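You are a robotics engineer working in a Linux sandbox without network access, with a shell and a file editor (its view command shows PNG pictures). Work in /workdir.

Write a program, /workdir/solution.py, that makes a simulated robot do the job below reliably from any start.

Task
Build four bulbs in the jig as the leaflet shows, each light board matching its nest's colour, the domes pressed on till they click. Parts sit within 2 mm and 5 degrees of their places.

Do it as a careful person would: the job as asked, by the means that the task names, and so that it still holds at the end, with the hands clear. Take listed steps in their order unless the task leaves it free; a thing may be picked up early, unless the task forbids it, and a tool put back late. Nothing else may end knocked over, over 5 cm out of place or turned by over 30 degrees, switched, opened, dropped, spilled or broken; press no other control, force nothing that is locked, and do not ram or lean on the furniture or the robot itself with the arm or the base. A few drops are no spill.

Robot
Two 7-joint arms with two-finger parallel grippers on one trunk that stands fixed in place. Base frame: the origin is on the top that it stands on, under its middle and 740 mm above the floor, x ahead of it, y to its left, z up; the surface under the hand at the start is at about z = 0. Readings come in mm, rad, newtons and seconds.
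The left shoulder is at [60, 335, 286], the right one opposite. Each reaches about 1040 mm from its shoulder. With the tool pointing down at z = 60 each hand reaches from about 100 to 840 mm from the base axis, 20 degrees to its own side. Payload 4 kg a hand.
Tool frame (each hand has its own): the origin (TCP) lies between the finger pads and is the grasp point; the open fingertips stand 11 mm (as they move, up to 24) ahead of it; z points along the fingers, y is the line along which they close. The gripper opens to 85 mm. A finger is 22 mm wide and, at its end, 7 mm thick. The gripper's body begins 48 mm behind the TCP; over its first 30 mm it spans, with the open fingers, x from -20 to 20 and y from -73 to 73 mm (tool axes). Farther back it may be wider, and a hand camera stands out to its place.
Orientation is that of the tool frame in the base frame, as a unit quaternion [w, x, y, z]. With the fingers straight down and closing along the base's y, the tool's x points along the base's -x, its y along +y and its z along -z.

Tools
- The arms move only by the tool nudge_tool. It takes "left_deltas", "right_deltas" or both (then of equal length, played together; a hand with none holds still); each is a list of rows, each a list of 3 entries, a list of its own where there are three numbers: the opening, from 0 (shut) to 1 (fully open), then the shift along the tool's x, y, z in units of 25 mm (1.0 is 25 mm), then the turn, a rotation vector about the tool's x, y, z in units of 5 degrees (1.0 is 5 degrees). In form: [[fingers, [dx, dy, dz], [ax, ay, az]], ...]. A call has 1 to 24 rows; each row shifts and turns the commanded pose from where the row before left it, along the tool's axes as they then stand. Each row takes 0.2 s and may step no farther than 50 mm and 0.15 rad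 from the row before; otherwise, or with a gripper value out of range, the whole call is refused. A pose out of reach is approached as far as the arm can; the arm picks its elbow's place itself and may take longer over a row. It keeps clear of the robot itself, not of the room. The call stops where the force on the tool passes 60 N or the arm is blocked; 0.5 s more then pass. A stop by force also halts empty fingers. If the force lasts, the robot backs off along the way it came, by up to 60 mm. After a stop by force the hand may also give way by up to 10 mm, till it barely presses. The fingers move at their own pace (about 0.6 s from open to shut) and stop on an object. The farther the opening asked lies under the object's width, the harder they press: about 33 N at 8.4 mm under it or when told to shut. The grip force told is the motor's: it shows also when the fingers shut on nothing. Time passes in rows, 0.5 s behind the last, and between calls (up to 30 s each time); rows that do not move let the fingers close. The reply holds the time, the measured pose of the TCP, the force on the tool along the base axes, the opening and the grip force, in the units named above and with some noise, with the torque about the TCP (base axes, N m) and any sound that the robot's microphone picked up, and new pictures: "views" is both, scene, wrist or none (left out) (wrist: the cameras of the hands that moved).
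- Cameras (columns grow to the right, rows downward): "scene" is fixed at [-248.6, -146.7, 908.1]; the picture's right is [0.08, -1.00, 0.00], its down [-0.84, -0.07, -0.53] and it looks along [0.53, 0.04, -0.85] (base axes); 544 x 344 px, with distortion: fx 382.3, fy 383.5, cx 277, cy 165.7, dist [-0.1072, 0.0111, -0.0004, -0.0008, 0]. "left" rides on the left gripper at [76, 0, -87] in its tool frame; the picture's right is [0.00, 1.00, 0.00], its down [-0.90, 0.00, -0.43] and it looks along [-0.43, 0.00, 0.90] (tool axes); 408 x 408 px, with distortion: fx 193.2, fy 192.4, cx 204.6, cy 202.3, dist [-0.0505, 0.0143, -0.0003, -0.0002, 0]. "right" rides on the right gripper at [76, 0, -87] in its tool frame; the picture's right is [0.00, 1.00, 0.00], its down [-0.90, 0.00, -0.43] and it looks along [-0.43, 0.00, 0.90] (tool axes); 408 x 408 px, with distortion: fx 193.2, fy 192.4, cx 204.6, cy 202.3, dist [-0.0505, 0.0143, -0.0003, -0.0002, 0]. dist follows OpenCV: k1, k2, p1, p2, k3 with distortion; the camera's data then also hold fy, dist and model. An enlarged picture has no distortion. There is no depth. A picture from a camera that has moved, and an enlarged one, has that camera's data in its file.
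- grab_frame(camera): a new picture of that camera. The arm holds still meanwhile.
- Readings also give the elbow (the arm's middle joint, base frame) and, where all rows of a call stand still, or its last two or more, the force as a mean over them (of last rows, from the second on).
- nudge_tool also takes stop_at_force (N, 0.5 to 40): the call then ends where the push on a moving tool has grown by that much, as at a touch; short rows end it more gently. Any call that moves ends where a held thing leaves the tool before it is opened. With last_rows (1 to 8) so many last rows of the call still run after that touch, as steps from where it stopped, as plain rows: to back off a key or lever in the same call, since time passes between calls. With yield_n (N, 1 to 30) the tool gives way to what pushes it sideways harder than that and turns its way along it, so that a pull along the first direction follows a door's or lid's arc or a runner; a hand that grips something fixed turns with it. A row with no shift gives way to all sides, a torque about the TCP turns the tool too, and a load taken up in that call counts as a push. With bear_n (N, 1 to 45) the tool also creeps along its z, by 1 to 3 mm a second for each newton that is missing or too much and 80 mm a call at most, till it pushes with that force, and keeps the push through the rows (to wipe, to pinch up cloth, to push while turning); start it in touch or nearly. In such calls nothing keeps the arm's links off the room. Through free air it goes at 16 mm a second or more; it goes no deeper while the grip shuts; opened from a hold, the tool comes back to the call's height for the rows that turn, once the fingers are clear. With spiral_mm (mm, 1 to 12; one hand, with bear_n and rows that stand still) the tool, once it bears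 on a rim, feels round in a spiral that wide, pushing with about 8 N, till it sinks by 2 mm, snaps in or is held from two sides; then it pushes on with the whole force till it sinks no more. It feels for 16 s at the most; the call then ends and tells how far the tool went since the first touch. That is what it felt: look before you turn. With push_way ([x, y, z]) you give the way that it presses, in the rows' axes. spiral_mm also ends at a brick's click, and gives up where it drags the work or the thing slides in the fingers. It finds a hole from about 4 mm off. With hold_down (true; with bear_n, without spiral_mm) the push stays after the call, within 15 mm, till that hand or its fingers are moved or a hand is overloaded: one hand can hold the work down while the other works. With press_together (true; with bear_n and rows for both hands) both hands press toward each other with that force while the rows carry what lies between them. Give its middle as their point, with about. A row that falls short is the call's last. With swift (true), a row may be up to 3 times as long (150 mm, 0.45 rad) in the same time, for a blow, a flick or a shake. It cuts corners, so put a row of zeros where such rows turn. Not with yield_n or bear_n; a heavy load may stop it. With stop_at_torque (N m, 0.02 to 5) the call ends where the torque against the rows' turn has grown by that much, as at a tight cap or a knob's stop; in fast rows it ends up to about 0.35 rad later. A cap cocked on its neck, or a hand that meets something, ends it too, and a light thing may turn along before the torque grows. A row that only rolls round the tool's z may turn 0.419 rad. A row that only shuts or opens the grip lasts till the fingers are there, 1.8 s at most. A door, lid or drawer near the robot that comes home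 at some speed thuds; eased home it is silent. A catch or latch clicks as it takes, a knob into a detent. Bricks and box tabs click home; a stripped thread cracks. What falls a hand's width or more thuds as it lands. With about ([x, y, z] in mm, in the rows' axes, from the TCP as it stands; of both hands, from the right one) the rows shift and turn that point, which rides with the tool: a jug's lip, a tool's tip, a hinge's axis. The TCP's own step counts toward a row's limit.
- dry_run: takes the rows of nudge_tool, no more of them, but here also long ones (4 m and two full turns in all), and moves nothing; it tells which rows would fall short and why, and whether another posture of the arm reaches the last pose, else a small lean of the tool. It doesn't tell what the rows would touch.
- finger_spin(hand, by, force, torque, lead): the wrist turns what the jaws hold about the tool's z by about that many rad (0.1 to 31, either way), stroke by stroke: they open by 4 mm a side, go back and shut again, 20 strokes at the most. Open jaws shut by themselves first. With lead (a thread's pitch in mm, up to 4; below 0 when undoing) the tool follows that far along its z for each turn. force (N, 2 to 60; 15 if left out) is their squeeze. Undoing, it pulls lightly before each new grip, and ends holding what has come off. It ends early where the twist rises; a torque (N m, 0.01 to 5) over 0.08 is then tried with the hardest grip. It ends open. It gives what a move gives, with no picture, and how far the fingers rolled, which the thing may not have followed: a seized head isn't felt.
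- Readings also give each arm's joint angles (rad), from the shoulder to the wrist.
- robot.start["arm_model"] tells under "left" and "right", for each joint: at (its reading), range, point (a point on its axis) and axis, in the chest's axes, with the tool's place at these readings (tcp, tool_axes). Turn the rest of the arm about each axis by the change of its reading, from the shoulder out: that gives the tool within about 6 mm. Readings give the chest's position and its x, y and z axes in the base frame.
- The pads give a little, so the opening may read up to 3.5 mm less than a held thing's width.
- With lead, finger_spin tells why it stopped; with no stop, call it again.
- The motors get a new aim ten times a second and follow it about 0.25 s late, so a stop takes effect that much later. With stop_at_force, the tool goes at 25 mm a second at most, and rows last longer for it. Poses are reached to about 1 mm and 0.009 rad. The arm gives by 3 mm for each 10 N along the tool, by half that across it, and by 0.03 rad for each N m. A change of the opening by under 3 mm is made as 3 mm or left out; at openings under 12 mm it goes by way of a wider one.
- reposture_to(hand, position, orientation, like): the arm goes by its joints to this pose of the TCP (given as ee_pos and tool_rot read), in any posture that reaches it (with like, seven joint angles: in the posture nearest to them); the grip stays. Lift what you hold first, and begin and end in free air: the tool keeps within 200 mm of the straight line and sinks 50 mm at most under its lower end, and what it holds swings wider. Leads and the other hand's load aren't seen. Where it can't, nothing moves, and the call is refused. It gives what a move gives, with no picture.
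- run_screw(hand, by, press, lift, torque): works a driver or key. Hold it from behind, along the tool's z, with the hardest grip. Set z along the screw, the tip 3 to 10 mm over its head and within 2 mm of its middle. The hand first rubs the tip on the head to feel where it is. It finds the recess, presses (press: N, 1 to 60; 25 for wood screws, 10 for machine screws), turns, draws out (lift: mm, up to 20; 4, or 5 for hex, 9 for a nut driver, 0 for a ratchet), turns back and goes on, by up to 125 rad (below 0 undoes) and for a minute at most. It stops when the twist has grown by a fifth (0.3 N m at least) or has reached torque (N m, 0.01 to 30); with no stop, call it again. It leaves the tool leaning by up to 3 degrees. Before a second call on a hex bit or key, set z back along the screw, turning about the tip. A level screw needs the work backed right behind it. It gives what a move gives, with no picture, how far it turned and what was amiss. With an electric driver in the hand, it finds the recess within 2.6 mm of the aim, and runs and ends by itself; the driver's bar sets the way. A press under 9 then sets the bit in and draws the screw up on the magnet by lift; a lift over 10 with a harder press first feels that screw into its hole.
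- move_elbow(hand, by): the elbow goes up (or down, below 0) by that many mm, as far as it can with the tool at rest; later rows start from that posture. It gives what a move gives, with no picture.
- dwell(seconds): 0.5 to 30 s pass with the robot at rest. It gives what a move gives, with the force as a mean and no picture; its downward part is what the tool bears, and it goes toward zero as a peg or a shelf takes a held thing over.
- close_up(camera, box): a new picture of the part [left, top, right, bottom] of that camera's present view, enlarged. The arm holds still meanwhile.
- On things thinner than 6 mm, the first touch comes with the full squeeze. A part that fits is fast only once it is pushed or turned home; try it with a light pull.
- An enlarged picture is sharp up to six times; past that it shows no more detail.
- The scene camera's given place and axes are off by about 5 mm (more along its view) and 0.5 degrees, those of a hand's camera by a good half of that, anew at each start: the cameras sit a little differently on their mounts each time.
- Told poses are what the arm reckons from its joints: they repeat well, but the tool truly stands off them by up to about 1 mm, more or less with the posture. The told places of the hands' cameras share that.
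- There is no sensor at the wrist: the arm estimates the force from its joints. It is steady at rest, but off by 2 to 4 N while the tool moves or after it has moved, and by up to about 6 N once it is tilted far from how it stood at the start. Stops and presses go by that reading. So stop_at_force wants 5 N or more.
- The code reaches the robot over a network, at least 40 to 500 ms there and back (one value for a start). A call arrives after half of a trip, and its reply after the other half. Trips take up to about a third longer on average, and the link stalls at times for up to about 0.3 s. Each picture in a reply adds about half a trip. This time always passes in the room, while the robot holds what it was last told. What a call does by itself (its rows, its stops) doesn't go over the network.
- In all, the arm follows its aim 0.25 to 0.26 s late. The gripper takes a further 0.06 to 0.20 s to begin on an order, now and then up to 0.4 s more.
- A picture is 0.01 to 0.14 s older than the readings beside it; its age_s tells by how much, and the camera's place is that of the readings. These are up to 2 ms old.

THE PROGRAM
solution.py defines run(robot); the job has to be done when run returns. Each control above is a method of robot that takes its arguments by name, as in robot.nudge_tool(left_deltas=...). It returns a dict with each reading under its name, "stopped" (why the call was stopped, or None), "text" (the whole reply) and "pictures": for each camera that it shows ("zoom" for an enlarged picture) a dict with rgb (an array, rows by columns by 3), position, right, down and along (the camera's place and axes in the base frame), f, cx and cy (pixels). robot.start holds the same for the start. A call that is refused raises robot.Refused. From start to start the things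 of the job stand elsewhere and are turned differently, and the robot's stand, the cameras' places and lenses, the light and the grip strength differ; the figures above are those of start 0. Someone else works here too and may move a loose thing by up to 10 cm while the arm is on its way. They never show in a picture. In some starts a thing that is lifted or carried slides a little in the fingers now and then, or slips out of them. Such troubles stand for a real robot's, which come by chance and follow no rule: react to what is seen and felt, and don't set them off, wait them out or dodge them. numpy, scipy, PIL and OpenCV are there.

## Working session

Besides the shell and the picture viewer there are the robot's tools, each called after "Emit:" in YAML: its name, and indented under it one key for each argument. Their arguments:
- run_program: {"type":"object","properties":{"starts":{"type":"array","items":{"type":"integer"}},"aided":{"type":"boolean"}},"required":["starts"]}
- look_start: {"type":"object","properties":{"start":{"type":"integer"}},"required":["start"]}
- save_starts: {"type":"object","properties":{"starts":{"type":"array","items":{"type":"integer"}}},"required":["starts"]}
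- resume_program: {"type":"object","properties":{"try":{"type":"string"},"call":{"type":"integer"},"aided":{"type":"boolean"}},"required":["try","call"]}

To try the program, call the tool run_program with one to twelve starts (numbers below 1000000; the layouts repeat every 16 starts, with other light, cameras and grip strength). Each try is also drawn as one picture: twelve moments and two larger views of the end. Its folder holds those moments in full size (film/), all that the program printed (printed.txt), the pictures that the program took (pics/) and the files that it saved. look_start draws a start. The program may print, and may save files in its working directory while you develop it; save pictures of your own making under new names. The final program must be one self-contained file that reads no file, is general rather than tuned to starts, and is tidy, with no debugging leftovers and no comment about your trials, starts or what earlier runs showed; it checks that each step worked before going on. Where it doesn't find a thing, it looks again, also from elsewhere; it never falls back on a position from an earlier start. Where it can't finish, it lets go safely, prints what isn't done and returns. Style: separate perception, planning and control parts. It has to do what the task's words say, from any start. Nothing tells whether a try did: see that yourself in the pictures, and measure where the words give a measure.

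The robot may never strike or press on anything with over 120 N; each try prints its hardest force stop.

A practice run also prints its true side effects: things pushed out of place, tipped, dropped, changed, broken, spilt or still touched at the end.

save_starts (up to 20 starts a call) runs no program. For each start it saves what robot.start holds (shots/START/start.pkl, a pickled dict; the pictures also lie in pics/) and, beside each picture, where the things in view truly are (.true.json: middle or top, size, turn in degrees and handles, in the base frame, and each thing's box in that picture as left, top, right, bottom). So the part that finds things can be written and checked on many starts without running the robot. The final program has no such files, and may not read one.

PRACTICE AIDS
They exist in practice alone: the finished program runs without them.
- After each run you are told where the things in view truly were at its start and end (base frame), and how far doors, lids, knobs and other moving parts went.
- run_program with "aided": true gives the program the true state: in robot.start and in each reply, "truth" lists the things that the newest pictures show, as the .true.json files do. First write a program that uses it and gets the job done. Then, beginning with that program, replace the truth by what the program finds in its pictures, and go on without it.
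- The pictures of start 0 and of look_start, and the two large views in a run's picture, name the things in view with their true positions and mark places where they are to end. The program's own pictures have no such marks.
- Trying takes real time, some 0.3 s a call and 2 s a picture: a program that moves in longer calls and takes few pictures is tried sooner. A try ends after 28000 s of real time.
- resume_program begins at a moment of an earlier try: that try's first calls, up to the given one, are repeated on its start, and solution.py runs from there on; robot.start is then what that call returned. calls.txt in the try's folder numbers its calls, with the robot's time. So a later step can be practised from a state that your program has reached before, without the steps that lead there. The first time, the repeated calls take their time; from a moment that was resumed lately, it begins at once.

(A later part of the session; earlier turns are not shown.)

```bash
cd /workdir; cat src/g_plan.py
```

```text
# ======================================================================================
# Planning: grips and set-downs
# ======================================================================================

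@dataclass(frozen=True)
class Hold:
    """Where a part is pinched."""
    width: float        # across the part there
    pinch: float        # height of the pinch on the part
    inset: float        # how far in from the fingertips the pinch should lie
    aside: float        # how far off the pads' middle it may lie
    room: float = 0.0   # how far under the pinch the fingers may reach on an upright part
    pitch: int = 0      # how far the hand may lean on an upright part, in degrees


@dataclass(frozen=True)
class Seat:
    """Where a part goes; heights count from the nest's floor."""
    base: float         # the part's base once it is in place
    rim: float          # the rim that it has to pass
    clear: float        # the fingers have to stay above this
    fall: float         # how far it may slide into place by itself
    slack: float        # how high it may catch on the way in, and yet be let go
    top: float          # where the fingertips meet it once it is in place
    spread: float = 0   # their opening for that


HOLDS = {
    "housing": Hold(width=52, pinch=55, inset=9, aside=0, room=20, pitch=48),
    "driver": Hold(width=20, pinch=27.5, inset=4, aside=6, room=20, pitch=48),
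    "sink": Hold(width=40, pinch=11.5, inset=4.5, aside=6, room=7, pitch=48),
    "board": Hold(width=14, pinch=10.5, inset=5.5, aside=6, room=6.5, pitch=48),
    "dome": Hold(width=55, pinch=15.5, inset=9, aside=3, room=12, pitch=48),
}
UPSIDE_DOWN_HOLDS = {
    "housing": Hold(width=26, pinch=15, inset=9, aside=0),
    "driver": Hold(width=20, pinch=8, inset=9, aside=0),
    "sink": Hold(width=40, pinch=3, inset=7, aside=6),
    "board": Hold(width=34, pinch=0.8, inset=7, aside=6),
    "dome": Hold(width=55, pinch=14.5, inset=9, aside=0),
}
SEATS = {
    "housing": Seat(base=0, rim=22, clear=24, fall=3, slack=6, top=62, spread=36),
    "driver": Seat(base=14, rim=62, clear=63.5, fall=34, slack=10, top=54),
    "sink": Seat(base=56, rim=62, clear=63, fall=3, slack=3.4, top=67),
    "board": Seat(base=67.3, rim=70, clear=71.3, fall=1, slack=2, top=80.2),
    "dome": Seat(base=58, rim=62, clear=56, fall=2, slack=3.2, top=100.5),
}
# Tilts at which a part may be let go on the table, each with the tilt that it then comes to rest at.
SET_DOWN_TILTS = {
    "housing": {0: 0, 74: 74, 180: 180},
    "driver": {0: 0, 90: 90},
    "sink": {0: 0, 45: 0, 90: 90, 180: 180},
    "board": {0: 0, 45: 0, 133: 133, 180: 180},
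    "dome": {0: 0, 36: 0, 180: 180},
}
YAWS = np.arange(24) * np.pi / 12
STEEPEST_LEAN, LONGEST_DROP = np.radians(76), 35.0
RELEASE_GAP = 10.0


@dataclass(eq=False)
class Load(Part):
    """A part in the tool frame, and how it is held."""
    hold: Hold = None

    def carried_by(self, tool):
        return Part(self.kind, tool @ self.pose, self.colour)


def hold_for(part):
    return (UPSIDE_DOWN_HOLDS if part.upside_down else HOLDS)[part.kind]


def as_load(part, tool):
    return Load(part.kind, tool.inverse() @ part.pose, part.colour, hold=hold_for(part))


def grips(part, floor):
    """The ways to pinch a part: for each pitch to its axis, the tool poses that do it."""
    hold, found = hold_for(part), {}
    pinch = part.pose.apply(hold.pinch * UP)
    room, least, most = (hold.room, 0, hold.pitch) if part.upright else (
        pinch[2] - floor - 2, *((60, 180) if part.upside_down else (0, 96)))
    for pitch, yaw in itertools.product([p for p in range(-168, 181, 12) if least <= abs(p) <= most], YAWS):
        rot = part.pose.rot @ tool_axes(yaw, np.radians(pitch))
        dx, dy, dz = -rot[2]
        if abs(dy) > 0.3 or dz < np.cos(STEEPEST_LEAN):
            continue
        aside = min(hold.aside, 18 * abs(dx))
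        corner = (FINGER_HALF_WIDTH - aside) * abs(dx) + (hold.width / 2 + 14) * abs(dy)
        inset = min(hold.inset, (room - corner) / dz)
        if inset > 3:
            pad = np.array([np.sign(dx) * aside, 0, fingertip_reach(hold.width) - inset])
            found.setdefault(pitch, []).append(Pose(pinch - rot @ pad, rot))
    return dict(sorted(found.items(), key=lambda entry: abs(entry[0])))


def drop_needed(load, tool, clear):
    """How far a tool pose has to be raised, so that the fingers stay above clear and the hand off the table."""
    fingers = tool.apply(finger_spheres(load.hold.width)[:, :3])[:, 2].min()
    hand = (tool.apply(HAND_SPHERES[:, :3])[:, 2] - HAND_SPHERES[:, 3]).min()
    return max(0.0, clear - fingers, 14 - hand)


def set_downs(load, spot, tilt):
    """The ways to set a load on a spot at this tilt: for each pitch of the hand, the tool poses."""
    held_at = np.arctan2(-load.pose.axis[0], -load.pose.axis[2])
    for pitch in {round(wrap(held_at + sign * tilt), 6) for sign in (-1, 1)}:
        if abs(pitch) < STEEPEST_LEAN:
            rot = tool_axes(0, pitch)
            foot = np.append((rot @ load.middle)[:2], (part_spheres(load)[:, :3] @ rot[2]).min())
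            yield [standing(*spot, yaw) @ Pose(-foot, rot) for yaw in YAWS]


# ======================================================================================
# Planning: stations, carries and paths
# ======================================================================================

SWIVELS = np.array([0.0, -0.7, 0.7, -1.4, 1.4])
LEAST_ROOM, CHECK_STEP = 0.35, 0.04
CLUTTER_HEIGHT, HOVER_GAP, PLUMB_RISE = 62.0, 32.0, 22.0


@dataclass
class Station:
    """A tool pose, the pose above it that it is approached from, and the arm's posture there."""
    tool: Pose
    hover: Pose
    joints: np.ndarray
    cost: float
    rest_tilt: float = 0.0

    @property
    def slant(self):
        return (self.hover.pos - self.tool.pos) * [1, 1, 0]


@dataclass
class Carry:
    """A plan to take a part to a nest or, without one, to a free spot on the table."""
    arm: object
    part: Part
    nest: Nest
    opening: float
    pick: Station
    cost: float


def lean_cost(lean):
    return 3 * lean ** 2 + np.abs(lean)


def travel_cost(start, end):
    return 0.12 * np.abs(end - start).max(-1) + 0.1 * np.abs(end - start)[..., :6].max(-1)


def best_of(arms, stations_for):
    """The arm, and that one of its stations, which is cheapest from where the arms are now."""
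    options = [(arm, station) for arm in arms for station in stations_for(arm)]
    if not options:
        raise Setback("there is no room for the hand there")
    return min(options, key=lambda option: option[1].cost + travel_cost(option[0].joints, option[1].joints))


def nearest(arm, stations):
    return best_of([arm], lambda _: stations)[1]


class Planner:
    def __init__(self, bench, arms):
        self.bench, self.arms = bench, arms
        self.barred = []
        self.random = np.random.default_rng(0)

    def bar(self, arm, station):
        """Keeps a station that came to nothing, and those like it, out of later plans."""
        self.barred.append((arm, station.joints))

    def other(self, arm):
        return next(each for each in self.arms if each is not arm)

    def room(self, arm, opening, parked=True, **options):
        other = self.other(arm)
        spheres = other.kinematics.spheres(other.rest if parked else other.joints)
        return Room(self.bench, arm.kinematics, spheres, opening, **options)

    def hover_height(self, point):
        """How high fingers and load have to be over a point before the arm swings."""
        tops = [part.pose.pos[2] + SHAPES[part.kind].height for part in self.bench.built
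                if flat_distance(part.pose.pos, point) < 200]
        return max(tops + [CLUTTER_HEIGHT]) + HOVER_GAP

    def stations(self, arm, room, tools, lift=0.0, slant=0.0):
        """The stations, cheapest first, at which the arm can come down by lift to one of the tool poses.

        With a slant (a level shift for each pose) only the last of the way is plumb.
        """
        pos, rot = np.array([tool.pos for tool in tools]), np.array([tool.rot for tool in tools])
        knee, hover = pos + min(lift, PLUMB_RISE) * UP, pos + lift * UP + slant
        way = [pos, (pos + knee) / 2, knee, (2 * knee + hover) / 3, (knee + 2 * hover) / 3, hover] if lift else [pos]
        slack = np.min([room.for_hand(place, rot) for place in way], 0)
        index = np.repeat(np.flatnonzero(slack > LEAST_ROOM), len(SWIVELS))
        if not len(index):
            return []
        high, reached = arm.kinematics.solve(hover[index], rot[index], np.resize(SWIVELS, len(index)))
        free = np.ones(len(high), bool)
        for barred_arm, joints in self.barred:
            free &= (barred_arm is not arm) | (np.abs(high - joints).max(1) > 0.45)
        index, high = index[reached[free]], high[free]
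        if not len(index):
            return []
        low, followed = arm.kinematics.follow(high, hover[index], pos[index], rot[index])
        slack = np.min([slack[index], room.for_links(high), room.for_links(low)], 0)
        lean = np.arccos(np.clip(-rot[index, 2, 2], -1, 1))
        cost = 8 * np.maximum(1.2 - slack, 0) ** 2 + lean_cost(lean) + 0.25 * high[:, 2] ** 2
        cost += 5 * np.maximum(np.abs(high[:, 0]) - 1.9, 0)
        return [Station(tools[index[i]], Pose(hover[index[i]], rot[index[i]]), high[i], cost[i])
                for i in np.argsort(cost) if followed[i] and slack[i] > LEAST_ROOM]

    def picks(self, arm, part, tools, opening):
        """Stations for these grips: from straight above or, where room is short, from behind the hand."""
        lift = max(PLUMB_RISE, self.hover_height(part.middle) - part_spheres(part)[:, 2].min())
        room = self.room(arm, opening, spare=[part] + self.bench.stack_under(part))
        found = self.stations(arm, room, tools, lift)
        if not found or found[0].cost > 3:
            back = np.array([-tool.axis * [1, 1, 0] for tool in tools])
            found += self.stations(arm, room, tools, lift, lift * back)
        return sorted(found, key=lambda station: station.cost)

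    def seatings(self, arm, load, nest, spare=()):
        """Stations that set the load into a nest."""
        seat, found = SEATS[load.kind], []
        spot = nest.pose.pos + seat.base * UP
        room = self.room(arm, load.hold.width + RELEASE_GAP, spare=[*spare, *nest.holds.values()])
        for tools in set_downs(load, spot, 0.0) if load.hold is HOLDS[load.kind] else []:
            drop = drop_needed(load, tools[0], nest.pose.pos[2] + seat.clear)
            if drop < seat.fall:
                found += self.stations(arm, room, [tool.shifted(drop * UP) for tool in tools],
                                       self.hover_height(spot) - spot[2] - drop)
        return found

    def asides(self, arm, load, spare=()):
        """Stations, cheapest first, that set the load on a free spot of the table, as upright as may be."""
        room, found = self.room(arm, load.hold.width + RELEASE_GAP, spare=spare), []
        for (tilt, rest_tilt), (rank, spot) in itertools.product(
                np.radians(list(SET_DOWN_TILTS[load.kind].items())), enumerate(self.free_spots(spare))):
            for tools in set_downs(load, spot, tilt):
                drop = drop_needed(load, tools[0], 1.5)
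                extra = 0.2 * rank + 7 * rest_tilt + 0.1 * drop + 0.5 * (tilt - rest_tilt)
                steady = tilt == rest_tilt and (rest_tilt > 0 or load.kind in ("housing", "driver"))
                if drop < (3 if steady else LONGEST_DROP) and all(extra < other.cost for other in found[8:9]):
                    tools = [tool.shifted(drop * UP) for tool in tools]
                    for station in self.stations(arm, room, tools, self.hover_height(spot) - drop):
                        found.append(replace(station, cost=station.cost + extra, rest_tilt=rest_tilt))
                    found.sort(key=lambda station: station.cost)
        return found

    def free_spots(self, spare):
        """The roomiest spots on the table that both arms reach well."""
        spots = grid(np.arange(0, 700, 20), np.arange(-500, 400, 20), [0])
        gaps = [self.bench.to_tall(spots + 60 * UP) - 70, self.bench.to_jig(spots), self.bench.to_tray(spots),
                self.bench.from_edge(spots) - 50]
        gaps += [part.distance(spots + 10 * UP) for part in self.bench.parts if part not in spare]
        for arm, farthest in zip(self.arms, (650, 850)):
            reach = np.linalg.norm(spots[:, :2] - arm.kinematics.points[0, :2], axis=1)
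            gaps += [reach - 200, farthest - reach]
        gaps, found = np.min(gaps, 0), []
        while len(found) < 4 and gaps.max() > 35:
            found.append(spots[gaps.argmax()])
            gaps[np.linalg.norm(spots - found[-1], axis=1) < 100] = 0
        return found

    def carries(self, part, nests):
        """The cheapest carry of a part to each of these nests (None is the table) that it can be taken to."""
        best, places = {}, {}
        for (pitch, tools), gap, arm in itertools.product(
                grips(part, self.bench.floor_at(part.middle)).items(), (14, 8), self.arms):
            extra = 0.15 * (14 - gap) + 0.4 * (arm is not self.arms[0])
            least = extra + (2 * lean_cost(np.radians(pitch)) if part.upright else 0)
            open_to_better = [nest for nest in nests if nest not in best or best[nest].cost > least + 0.3]
            opening = hold_for(part).width + gap
            picks = self.picks(arm, part, tools, opening)[:20] if open_to_better else []
            for nest in open_to_better if picks else []:
                if (key := (pitch, arm, nest)) not in places:
                    load = as_load(part, picks[0].tool)
                    places[key] = self.seatings(arm, load, nest, [part]) if nest else self.asides(arm, load, [part])
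                for pick, place in itertools.product(picks, places[key][:20]):
                    cost = extra + pick.cost + place.cost
                    cost += travel_cost(arm.joints, pick.joints) + travel_cost(pick.joints, place.joints)
                    if nest not in best or cost < best[nest].cost:
                        best[nest] = Carry(arm, part, nest, opening, pick, cost)
        return sorted(best.values(), key=lambda carry: carry.cost)

    def best_aside(self, arm, nests):
        """Where to put the load down on the table, so that it can best be taken on to one of the nests."""
        options = []
        for station in self.asides(arm, arm.load):
            if len(options) < 6 and all(differ(station.tool, other.tool, 20, 0.7) for other in options):
                part = settled(arm.load.carried_by(station.tool), station.rest_tilt)
                onward = [] if part.upside_down else self.carries(part, nests[:1])
                station.cost += min([carry.cost for carry in onward] + [8])
                options.append(station)
        return nearest(arm, options)

    def presses(self, arm, nest, part):
        """Stations at which the fingertips stand on a part that is in its place."""
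        seat = SEATS[part.kind]
        top = part.pose.pos + (seat.top - seat.base) * UP
        tools = [Pose(top + fingertip_reach(seat.spread) * UP, tool_axes(yaw)) for yaw in YAWS]
        room = self.room(arm, seat.spread, spare=nest.holds.values())
        return self.stations(arm, room, tools, self.hover_height(top) - top[2])

    def viewpoints(self, arm, point, distance, floor=CLUTTER_HEIGHT):
        """Stations from which the hand's camera has a clear sight of a point, from so far."""
        seen_at = arm.mount.apply(distance * unit(np.array([0, -0.2, 1])))
        tools = []
        for yaw, pitch in itertools.product(YAWS, (0, -0.35, 0.35, -0.7, 0.7)):
            tool = Pose(point - tool_axes(yaw, pitch) @ seen_at, tool_axes(yaw, pitch))
            sight = np.linspace(tool.apply(arm.mount.pos), point, 25)
            if (self.bench.to_tall(sight) > np.linspace(20, 0, 25)).all():
                tools.append(tool)
        return self.stations(arm, self.room(arm, FULL_OPENING, floor=floor), tools) if tools else []

    def parking(self, arm):
        """A posture high above the other arm's work, pointing along the wall."""
        along = self.bench.wall.rot[:, 0]
        along = along * np.sign(along @ self.bench.leaflet.pos + along @ self.bench.jig.pos)
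        return np.array([arm.kinematics.sense * np.arctan2(along[1], along[0]), 0, 0, 0.45, 0, 0.6, 0])

    def path(self, arm, goal, floor):
        """Postures that lead the arm, with its load, to the goal in straight joint moves."""
        room = self.room(arm, arm.opening, parked=False, floor=floor, load=arm.load)
        start = np.clip(arm.joints, *(arm.kinematics.limits + [0.04, -0.04]).T)
        nodes = np.vstack([start, goal, self.detours(arm, goal)])
        for margin, steepness, rounds in ((0.9, 1.0, 0), (0.9, 0.3, 60), (0.6, 0.2, 100), (0.35, 0.1, 200)):
            is_clear = clearance_test(room, nodes[:2], margin, steepness)
            targets = nodes[self.random.integers(len(nodes), size=rounds)] + self.random.normal(0, 0.4, (rounds, 7))
            if route := shortest_route(nodes, is_clear) or explored_route(nodes[:2], targets, is_clear):
                return [joints for a, b in zip(route, route[1:]) for joints in pieces(a, b, 0.9, 6)]
        raise Setback(f"no clear path for the {arm.side} arm")

    def detours(self, arm, goal):
        """Postures to go by: raised, shifted aside and tucked up."""
        shifts = np.array([z * UP for z in (40, 110, 220)] + [90 * heading(a) + 50 * UP for a in YAWS[::3]])
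        bases = np.repeat([arm.joints, goal, (arm.joints + goal) / 2], len(shifts), 0)
        pos, rot = arm.kinematics.forward(bases)[:2]
        joints, fine = arm.kinematics.follow(bases, pos, pos + np.tile(shifts, (3, 1)), rot)
        tucked = [[base[0], *posture[1:6], roll] for base in (arm.joints, goal, arm.rest)
                  for posture in (arm.rest, TUCKED) for roll in (arm.joints[6], goal[6])]
        return np.vstack([joints[fine], tucked])


def clearance_test(room, ends, margin, steepness):
    """A test of which postures keep this margin; near an end that has less room, it grows with the distance."""
    slack = room.for_arm(ends)

    def is_clear(joints):
        rising = slack - 0.1 + steepness * np.abs(joints[:, None] - ends)[..., :6].max(2)
        return (room.for_arm(joints) >= np.minimum(margin, rising.min(1))) & room.kinematics.within(joints, 0.03)

    return is_clear


def shortest_route(nodes, is_clear):
    """The shortest clear route from the first to the second of these postures by way of the others, or none."""
    usable = is_clear(nodes)
    lengths = (travel_cost(nodes[:, None], nodes) + 0.1) * usable * usable[:, None]
    checked = set()
    while len(checked) < 150:
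        before, route = dijkstra(lengths, indices=0, return_predecessors=True)[1], [1]
        while route[0] > 0:
            route.insert(0, int(before[route[0]]))
        if route[0] != 0:
            break
        unchecked = [edge for edge in zip(route, route[1:]) if edge not in checked]
        if not unchecked:
            return list(nodes[route])
        a, b = unchecked[0]
        checked.add((a, b))
        if not is_clear(pieces(nodes[a], nodes[b], CHECK_STEP, 7)).all():
            lengths[a, b] = lengths[b, a] = 0
    return []


def explored_route(ends, targets, is_clear):
    """Grows a tree of clear moves from each of two postures toward the targets, till they meet; or none."""
    def grow(tree, target):
        branch = min(tree, key=lambda each: np.linalg.norm(each[-1] - target))
        way = pieces(branch[-1], target, CHECK_STEP, 7)
        reached = np.append(is_clear(way), False).argmin()
        if reached == len(way) or reached > 4:
            branch = branch + [target if reached == len(way) else way[reached - 3]]
            tree.append(branch)
        return branch

    trees = [[[end]] for end in ends]
    for k, target in enumerate(targets):
        first = grow(trees[k % 2], target)
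        second = grow(trees[1 - k % 2], first[-1])
        if second[-1] is first[-1]:
            route = (first + second[-2::-1])[::-1 if k % 2 else 1]
            return shortest_route(np.vstack([ends, *route[1:-1]]), is_clear) or route
    return []


def pieces(start, end, longest, counted):
    """Evenly spaced postures up to end, no more than longest apart in the first counted joints."""
    count = 1 + int(np.abs(end - start)[:counted].max() / longest)
    return np.linspace(start, end, count + 1)[1:]
```

```bash
cd /workdir; cat src/i_job.py
```

```text
# ======================================================================================
# The job: getting about, and finding things
# ======================================================================================

SURVEY_SPOTS, SURVEY_HEIGHT = ((450, -250), (630, -380), (240, -110), (170, 130)), 330.0
FINGER_FREE_BOXES = ((0, 0, 228, 228), (180, 0, 408, 228))


class Mover:
    """Takes the arms from place to place, one at a time, with the other one out of the way."""

    def __init__(self, planner):
        self.planner = planner

    def travel(self, arm, joints, floor, pose=None):
        path = self.planner.path(arm, joints, floor)
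        for via in path[:-1]:
            arm.swing(via)
        arm.swing(path[-1], pose)

    def park(self, arm, floor=CLUTTER_HEIGHT):
        if np.abs(arm.joints - arm.rest)[:6].max() > 0.15:
            self.travel(arm, np.append(arm.rest[:6], arm.joints[6]), floor)

    def go(self, arm, station, floor=CLUTTER_HEIGHT):
        """Swings the arm to a station's upper pose."""
        self.park(self.planner.other(arm), floor)
        try:
            self.travel(arm, station.joints, floor, station.hover)
        except Setback:
            self.planner.bar(arm, station)
            raise

    def lift(self, arm, height, slant=0.0):
        """Raises the hand, plumb at first, by as much of this height as its joints allow."""
        shifts = np.linspace(1, 0, 5)[:, None] * (height * UP + slant)
        pos, rot = arm.kinematics.forward(np.tile(arm.joints, (5, 1)))[:2]
        reached = arm.kinematics.follow(np.tile(arm.joints, (5, 1)), pos, pos + shifts, rot)[1]
        shift = shifts[reached.argmax()]
        arm.glide(arm.aim.shifted(min(shift[2], PLUMB_RISE) * UP), arm.aim.shifted(shift), step=15)

    def rise(self, arm, slant=0.0):
        """Lifts the hand till fingers and load are clear of the things on the table."""
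        spheres = np.vstack([finger_spheres(arm.opening)] + ([part_spheres(arm.load)] if arm.load else []))
        height = self.planner.hover_height(arm.pose.pos) - arm.pose.apply(spheres[:, :3])[:, 2].min()
        if height > 3:
            self.lift(arm, height, slant)


class Scout:
    """Finds the things on the bench with the hands' cameras."""

    def __init__(self, planner, mover):
        self.planner, self.mover, self.bench, self.arms = planner, mover, planner.bench, planner.arms
        self.facings = itertools.cycle(np.radians([135, 0, 225, 90, 315, 180, 45, 270]))

    def prepare(self):
        """Learns where everything is, and how the cameras sit."""
        right, left = self.arms
        views = self.survey(right)
        for arm in self.arms:
            arm.rest = self.planner.parking(arm)
        close_views, poses = self.calibrate(right)
        for view in views:
            view.camera = view.told @ right.correction
        find_bench(views, self.bench)
        along = poses[-1].pos - poses[0].pos
        self.bench.jig = standing(*(poses[0].pos + along / 2)[:2], 0, np.arctan2(along[1], along[0]))
        self.bench.nests = [Nest(pose, self.read_label(k, views + close_views)) for k, pose in enumerate(poses)]
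        take_stock(self.bench, views)
        note("stock", [n.colour for n in self.bench.nests], *[f"\n   {p.kind} {p.colour or ''} {p.middle} {np.degrees(p.tilt):.0f} {p.score:.2f}" for p in self.bench.parts])
        views, _ = self.calibrate(left)
        left.tint = table_tint(views + [View(left.lens)])

    def survey(self, arm):
        """Looks down on the table from high up, if need be from more sides, till jig and leaflet are found."""
        pictures, floor = [], SURVEY_HEIGHT - 60
        for each in self.arms:
            self.mover.lift(each, 60)
        for yaw in np.radians([135, 90, -45]):
            for spot in SURVEY_SPOTS:
                tool = Pose(np.array([*spot, SURVEY_HEIGHT]), tool_axes(yaw))
                stations = self.planner.stations(arm, self.planner.room(arm, FULL_OPENING, floor=floor), [tool])
                with suppress(Setback):
                    self.mover.go(arm, nearest(arm, [s for s in stations if abs(s.joints[2]) < 0.1] or stations), floor)
                    pictures += [arm.picture(box) for box in FINGER_FREE_BOXES]
            if pictures:
                arm.tint = table_tint(pictures)
                find_bench([sort_colours(view, arm.tint) for view in pictures], self.bench)
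            if self.bench.jig and self.bench.leaflet:
                return pictures
        raise Setback("the jig and the leaflet can't be found")

    def calibrate(self, arm):
        """Looks at the nests from several sides, to learn their places and how the camera sits."""
        middle, along, views, sides = self.bench.jig.apply(30 * UP), self.bench.jig.rot[:, 0], [], []
        for distance in (250, 215, 235, 200, 260, 220, 240):
            stations = [station for station in self.planner.viewpoints(arm, middle, distance)
                        if all(angle_between(station.tool.rot[:, 1], side) > 1.2 for side in sides[-2:])]
            with suppress(Setback):
                self.mover.go(arm, nearest(arm, stations))
                sides.append(arm.pose.rot[:, 1])
                views.append(arm.look_at(middle, 130))
            if len(views) >= 3:
                correction, poses, miss = calibrate(views, nest_row(*middle[:2], np.arctan2(along[1], along[0])))
                note("calib", arm.side, correction and (correction.pos, np.degrees(Rotation.from_matrix(correction.rot).as_rotvec())), miss, poses[0].pos, poses[3].pos)
                if miss < 0.6:
                    arm.correction = correction
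                    return views, poses
        raise Setback(f"the {arm.side} camera can't make out the nests")

    def read_label(self, k, views):
        """The colour of nest k's label; where the views don't tell, it is looked at from nearer by."""
        for _ in range(4):
            if colour := label_colour(views, self.bench.jig, k):
                return colour
            with suppress(Setback):
                views = [self.view_of(self.bench.jig.apply(label_points(k).mean(0)), 220, self.arms[:1])]
        raise Setback(f"the colour of nest {k + 1} can't be read")

    def view_of(self, point, distance, arms=None, half=None):
        """A new picture of a point, taken from another side each time as far as may be."""
        def viewpoints(arm):
            return [replace(station, cost=station.cost + 0.3 * station.tool.rot[:, 0] @ facing)
                    for station in self.planner.viewpoints(arm, point, distance)]

        facing = heading(next(self.facings))
        arm, station = best_of(arms or self.arms, viewpoints)
        arm.set_opening(FULL_OPENING)
        self.mover.go(arm, station)
        return arm.look_at(point, half or distance / 2)

    def look_round(self, point):
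        """Takes stock of what lies round a point."""
        with suppress(Setback):
            take_stock(self.bench, [self.view_of(point * [1, 1, 0], 330)])
            note("look round", point, [f"{p.kind} {p.middle} {np.degrees(p.tilt):.0f} {p.score:.2f}" for p in self.bench.parts if flat_distance(p.middle, point) < 200])

    def lookouts(self, near):
        """Spots that cover the table twice over, the nearest ones to a point first."""
        spots = [near]
        for shift in (0, 110):
            points = grid(np.arange(-220, 1000, 220) + shift, np.arange(-770, 450, 220) + shift, [0])
            points = points[(self.bench.from_edge(points) > 0) & (self.bench.to_tall(points + 10 * UP) > 0)]
            spots += sorted(points, key=lambda point: flat_distance(point, near))
        return spots


# ======================================================================================
# The job: handling one part
# ======================================================================================

FIT_TOLERANCE, HARDEST_PUSH = 1.3, 32.0


class Handler:
    """Takes parts, puts them in their places and checks that they are there."""

    def __init__(self, planner, mover):
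        self.planner, self.mover, self.bench, self.arms = planner, mover, planner.bench, planner.arms

    def take(self, carry):
        """Looks at the part from above, and grasps it where it truly is."""
        arm, planned = carry.arm, carry.part
        arm.set_opening(carry.opening)
        self.mover.go(arm, carry.pick)
        take_stock(self.bench, [arm.look_at(planned.middle, 75)])
        self.bench.parts = [part for part in self.bench.parts if part is not planned]
        part = sighting_of(planned, self.bench.parts)
        if not part:
            self.planner.bar(arm, carry.pick)
            raise Lost(planned, f"the {planned.kind} isn't where it was")
        tool = moved_with(carry.pick.tool, planned, part)
        note("  seen", part.middle - planned.middle, f"score {part.score:.2f}")
        stations = self.planner.picks(arm, part, [tool], carry.opening)
        if differ(tool, carry.pick.tool, 15, 0.3) or not stations or stations[0].cost > carry.pick.cost + 2:
            raise Setback(f"the {part.kind} needs another grip")
        self.bench.parts.remove(part)
        self.pick_up(replace(carry, part=part, pick=replace(stations[0], joints=carry.pick.joints)))

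    def pick_up(self, carry):
        """Comes down on the part from above its station, grasps it and lifts it."""
        arm, part, tool = carry.arm, carry.part, carry.pick.tool
        try:
            if arm.feel_to(carry.pick.hover, tool.shifted(PLUMB_RISE * UP), tool):
                raise Lost(part, f"the fingers met something on the way to the {part.kind}")
            arm.grasp(part)
            note("  grasped", f"width {arm.width:.1f} force {arm.reading('grip_force'):.0f}", "lag", arm.pose.pos - arm.aim.pos)
        except Setback:
            self.planner.bar(arm, carry.pick)
            arm.set_opening(max(carry.opening, arm.width + 4))
            raise
        finally:
            self.mover.rise(arm, carry.pick.slant)

    def sight_seat(self, arm, nest):
        """Sees the load and its seat in one picture; returns the seat, and the tool pose that lets the load go."""
        seat, held = SEATS[arm.load.kind], arm.held
        view = arm.look_at(held.middle - 8 * UP, 50)
        held.pose = fit_held(view, held, arm.pose)
        arm.load.pose = arm.pose.inverse() @ held.pose
        place = fit_seat(view, nest, hand_cover(view, arm.pose, arm.width, held)).shifted(seat.base * UP)
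        upright = turn_onto(held.pose.axis, UP) @ arm.pose.rot
        tool = Pose(place.pos - upright @ arm.load.pose.pos, upright)
        return place, tool.shifted(drop_needed(arm.load, tool, nest.pose.pos[2] + seat.clear) * UP)

    def insert(self, arm, nest):
        """Lowers the load into its seat, and lets it go."""
        kind, seat = arm.load.kind, SEATS[arm.load.kind]
        self.mover.go(arm, nearest(arm, self.planner.seatings(arm, arm.load, nest)))
        rim = nest.pose.pos[2] + seat.rim
        for _ in range(3):
            if arm.feel_to(arm.aim.shifted((rim + 14 - arm.held.pose.pos[2]) * UP)):
                raise Setback(f"the {kind} met something over its nest")
            place, tool = self.sight_seat(arm, nest)
            ready = tool.shifted(max(3, rim + 5 - (tool @ arm.load.pose).pos[2]) * UP)
            arm.feel_to(arm.aim_for(ready))
            arm.feel_to(arm.aim_for(ready.shifted(-2.5 * UP)), arm.aim_for(tool.shifted(-0.7 * UP)), step=2.5)
            note("  down", "end", arm.pose.pos - tool.pos, "F", arm.reading("force"))
            if arm.pose.pos[2] - tool.pos[2] < seat.slack:
                nest.put(replace(arm.release(), pose=place))
                self.mover.rise(arm)
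                if kind in PLAIN_SUPPORT and shows_seated(arm.look_at(nest.unchecked.middle, 48), nest.unchecked) and not DEV.get("press"):
                    nest.unchecked = None
                return
        raise Setback(f"the {kind} doesn't go into its seat")

    def press_home(self, nest):
        """Presses the nest's last part home, which also tells whether it is there and sits straight."""
        part = nest.unchecked
        proud = self.press(*best_of(self.arms, lambda arm: self.planner.presses(arm, nest, part)), part.kind)
        if proud < -2 * FIT_TOLERANCE:
            nest.strike_off()
            raise Lost(part, f"the {part.kind} isn't in its seat")
        if proud > FIT_TOLERANCE:
            self.take_off(nest, proud)
            raise Setback(f"the {part.kind} sat crooked")
        nest.unchecked = None

    def press(self, arm, station, kind):
        """Presses with the fingertips, on a dome till it clicks; returns how far the part then stands proud."""
        def proud():
            return arm.pose.pos[2] - station.tool.pos[2]

        arm.set_opening(SEATS[kind].spread)
        self.mover.go(arm, station)
        if not arm.feel_to(station.tool.shifted(8 * UP)):
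            arm.feel_to(station.tool.shifted(-7 * UP), step=2.5)
        resting, clicked = arm.reading("force")[2], False
        first = proud()
        for _ in range(12):
            push = arm.reading("force")[2] - resting
            if clicked or push > HARDEST_PUSH or proud() < (-2 if kind == "dome" else FIT_TOLERANCE):
                break
            clicked = bool(arm.glide(arm.aim.shifted(-2 * UP)).get("heard"))
        height = proud()
        note("  press", kind, f"first {first:.1f} last {height:.1f} clicked {clicked} push {arm.reading('force')[2] - resting:.0f}")
        self.mover.rise(arm)
        return 0.0 if clicked and abs(height) < 2 else height

    def take_off(self, nest, proud):
        """Lifts the nest's last part off again; a driver lies too deep for that."""
        part = replace(nest.unchecked, pose=nest.unchecked.pose.shifted(proud / 2 * UP))
        for carry in self.planner.carries(part, [None]) if part.kind != "driver" else []:
            carry.arm.set_opening(carry.opening)
            self.mover.go(carry.arm, carry.pick)
            self.pick_up(carry)
            nest.strike_off()

    def set_aside(self, arm, nests):
        """Puts the load down on a free spot of the table."""
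        station = self.planner.best_aside(arm, nests)
        note("  aside", station.tool.pos, f"lean {np.degrees(angle_between(station.tool.axis, -UP)):.0f} rest {np.degrees(station.rest_tilt):.0f} cost {station.cost:.1f}")
        self.mover.go(arm, station)
        if not arm.feel_to(station.tool.shifted(8 * UP)):
            arm.feel_to(arm.aim_for(station.tool.shifted(-0.5 * UP)), step=2.5)
        self.bench.parts.insert(0, settled(arm.release(), station.rest_tilt))
        self.mover.rise(arm)


# ======================================================================================
# The job: the leaflet's steps
# ======================================================================================

STEPS = ("housing", "driver", "sink", "board", "dome")
TRIES_PER_STEP, COSTLIEST_CARRY = 18, 7.0


class Job:
    def __init__(self, robot):
        readings = dict(robot.start)
        self.arms = [Arm(robot, side, readings) for side in ("right", "left")]
        self.bench = Bench([arm.kinematics.points[0, :2] for arm in self.arms])
        self.planner = Planner(self.bench, self.arms)
        self.mover = Mover(self.planner)
        self.scout = Scout(self.planner, self.mover)
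        self.handler = Handler(self.planner, self.mover)

    def open_nests(self, kind):
        return [nest for nest in self.bench.nests if len(nest.holds) == STEPS.index(kind) and not nest.unchecked]

    def candidates(self, kind):
        """The surest parts for this step, one for each open nest at most, with the nests that they may go to."""
        nests, found = self.open_nests(kind), []
        for colour in sorted({nest.colour for nest in nests}) if kind == "board" else [None]:
            wanted = [nest for nest in nests if colour in (None, nest.colour)]
            parts = [part for part in self.bench.parts if (part.kind, part.colour) == (kind, colour)]
            found += [(part, wanted) for part in parts[:len(wanted)]]
        return found

    def next_carry(self, kind):
        """A carry to a nest, the part with the least choice first; else one that makes a part easier to take."""
        candidates = self.candidates(kind)
        options = list(filter(None, (self.planner.carries(part, nests) for part, nests in candidates)))
        if easy := [carries for carries in options if carries[0].cost < COSTLIEST_CARRY]:
            return max(easy, key=lambda carries: carries[-1].cost - carries[0].cost - 3 * len(carries))[0]
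        direct = min((carries[0] for carries in options), key=lambda carry: carry.cost, default=None)
        for part, _ in candidates:
            for aside in self.planner.carries(part, [None]):
                return direct if direct and direct.cost < aside.cost + 4 else aside
        neighbours = [other for part, _ in candidates for other in self.bench.parts
                      if other is not part and flat_distance(other.middle, part.middle) < 80]
        return direct or next((carry for other in neighbours for carry in self.planner.carries(other, [None])), None)

    def supply(self, kind):
        """Takes one more part of this kind to its nest, or on the way there."""
        carry = self.next_carry(kind)
        if not carry:
            self.planner.barred.clear()
            part, _ = self.candidates(kind)[0]
            self.bench.parts.remove(part)
            raise Lost(part, f"there is no way to grasp the {kind} as it seems to lie")
        note(kind, carry.part.middle, f"tilt {np.degrees(carry.part.tilt):.0f}", carry.arm.side, carry.nest and self.bench.nests.index(carry.nest), f"cost {carry.cost:.1f} lean {np.degrees(angle_between(carry.pick.tool.axis, -UP)):.0f} slant {np.linalg.norm(carry.pick.slant):.0f}")
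        self.handler.take(carry)
        if carry.nest:
            self.handler.insert(carry.arm, carry.nest)
        else:
            self.handler.set_aside(carry.arm, self.open_nests(kind))

    def step(self, kind):
        """Gives every nest that is ready for it a part of this kind."""
        self.planner.barred.clear()
        lookouts = self.scout.lookouts(self.bench.jig.pos)
        for _ in range(TRIES_PER_STEP):
            try:
                for nest in self.bench.nests:
                    if nest.unchecked and nest.unchecked.kind == kind:
                        self.handler.press_home(nest)
                while lookouts and len(self.candidates(kind)) < len(self.open_nests(kind)):
                    self.bench.tumbled.add(kind)
                    self.scout.look_round(lookouts.pop(0))
                if not self.candidates(kind):
                    return
                self.supply(kind)
            except Setback as setback:
                note("SETBACK", setback)
                self.free_hands()
                if isinstance(setback, Lost):
                    self.bench.tumbled.add(setback.part.kind)
                    lookouts = self.scout.lookouts(setback.part.middle)
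                    self.scout.look_round(lookouts.pop(0))
                if isinstance(setback, Dropped):
                    self.suspect_nest(setback.part)

    def suspect_nest(self, part):
        """A part that slipped out over a nest may have fallen into it, so that has to be checked."""
        for nest in self.open_nests(part.kind):
            if flat_distance(nest.pose.pos, part.middle) < 30 and part.colour in (None, nest.colour):
                nest.put(replace(part, pose=nest.pose.shifted(SEATS[part.kind].base * UP)))

    def free_hands(self):
        """Lifts the hands clear of everything, and puts down what they hold."""
        for arm, _ in itertools.product(self.arms, range(3)):
            with suppress(Setback):
                self.mover.rise(arm)
                if arm.load:
                    self.handler.set_aside(arm, self.open_nests(arm.load.kind))

    def undone(self):
        found = [f"the {nest.unchecked.kind} of bulb {k + 1} isn't home"
                 for k, nest in enumerate(self.bench.nests) if nest.unchecked]
        return found + [f"bulb {k + 1} lacks its {', '.join(STEPS[len(nest.holds):])}"
                        for k, nest in enumerate(self.bench.nests) if len(nest.holds) < len(STEPS)]


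def run(robot):
    job = Job(robot)
    DEV["job"] = job
    try:
        job.scout.prepare()
    except Setback as setback:
        print(f"No bulb is built: {setback}.")
        return
    for kind in STEPS:
        job.step(kind)
    job.free_hands()
    for arm in job.arms:
        with suppress(Setback):
            job.mover.park(arm)
    note("end", [len(nest.holds) for nest in job.bench.nests])
    print(f"Not done: {'; '.join(job.undone())}." if job.undone() else "Four bulbs are built.")
```

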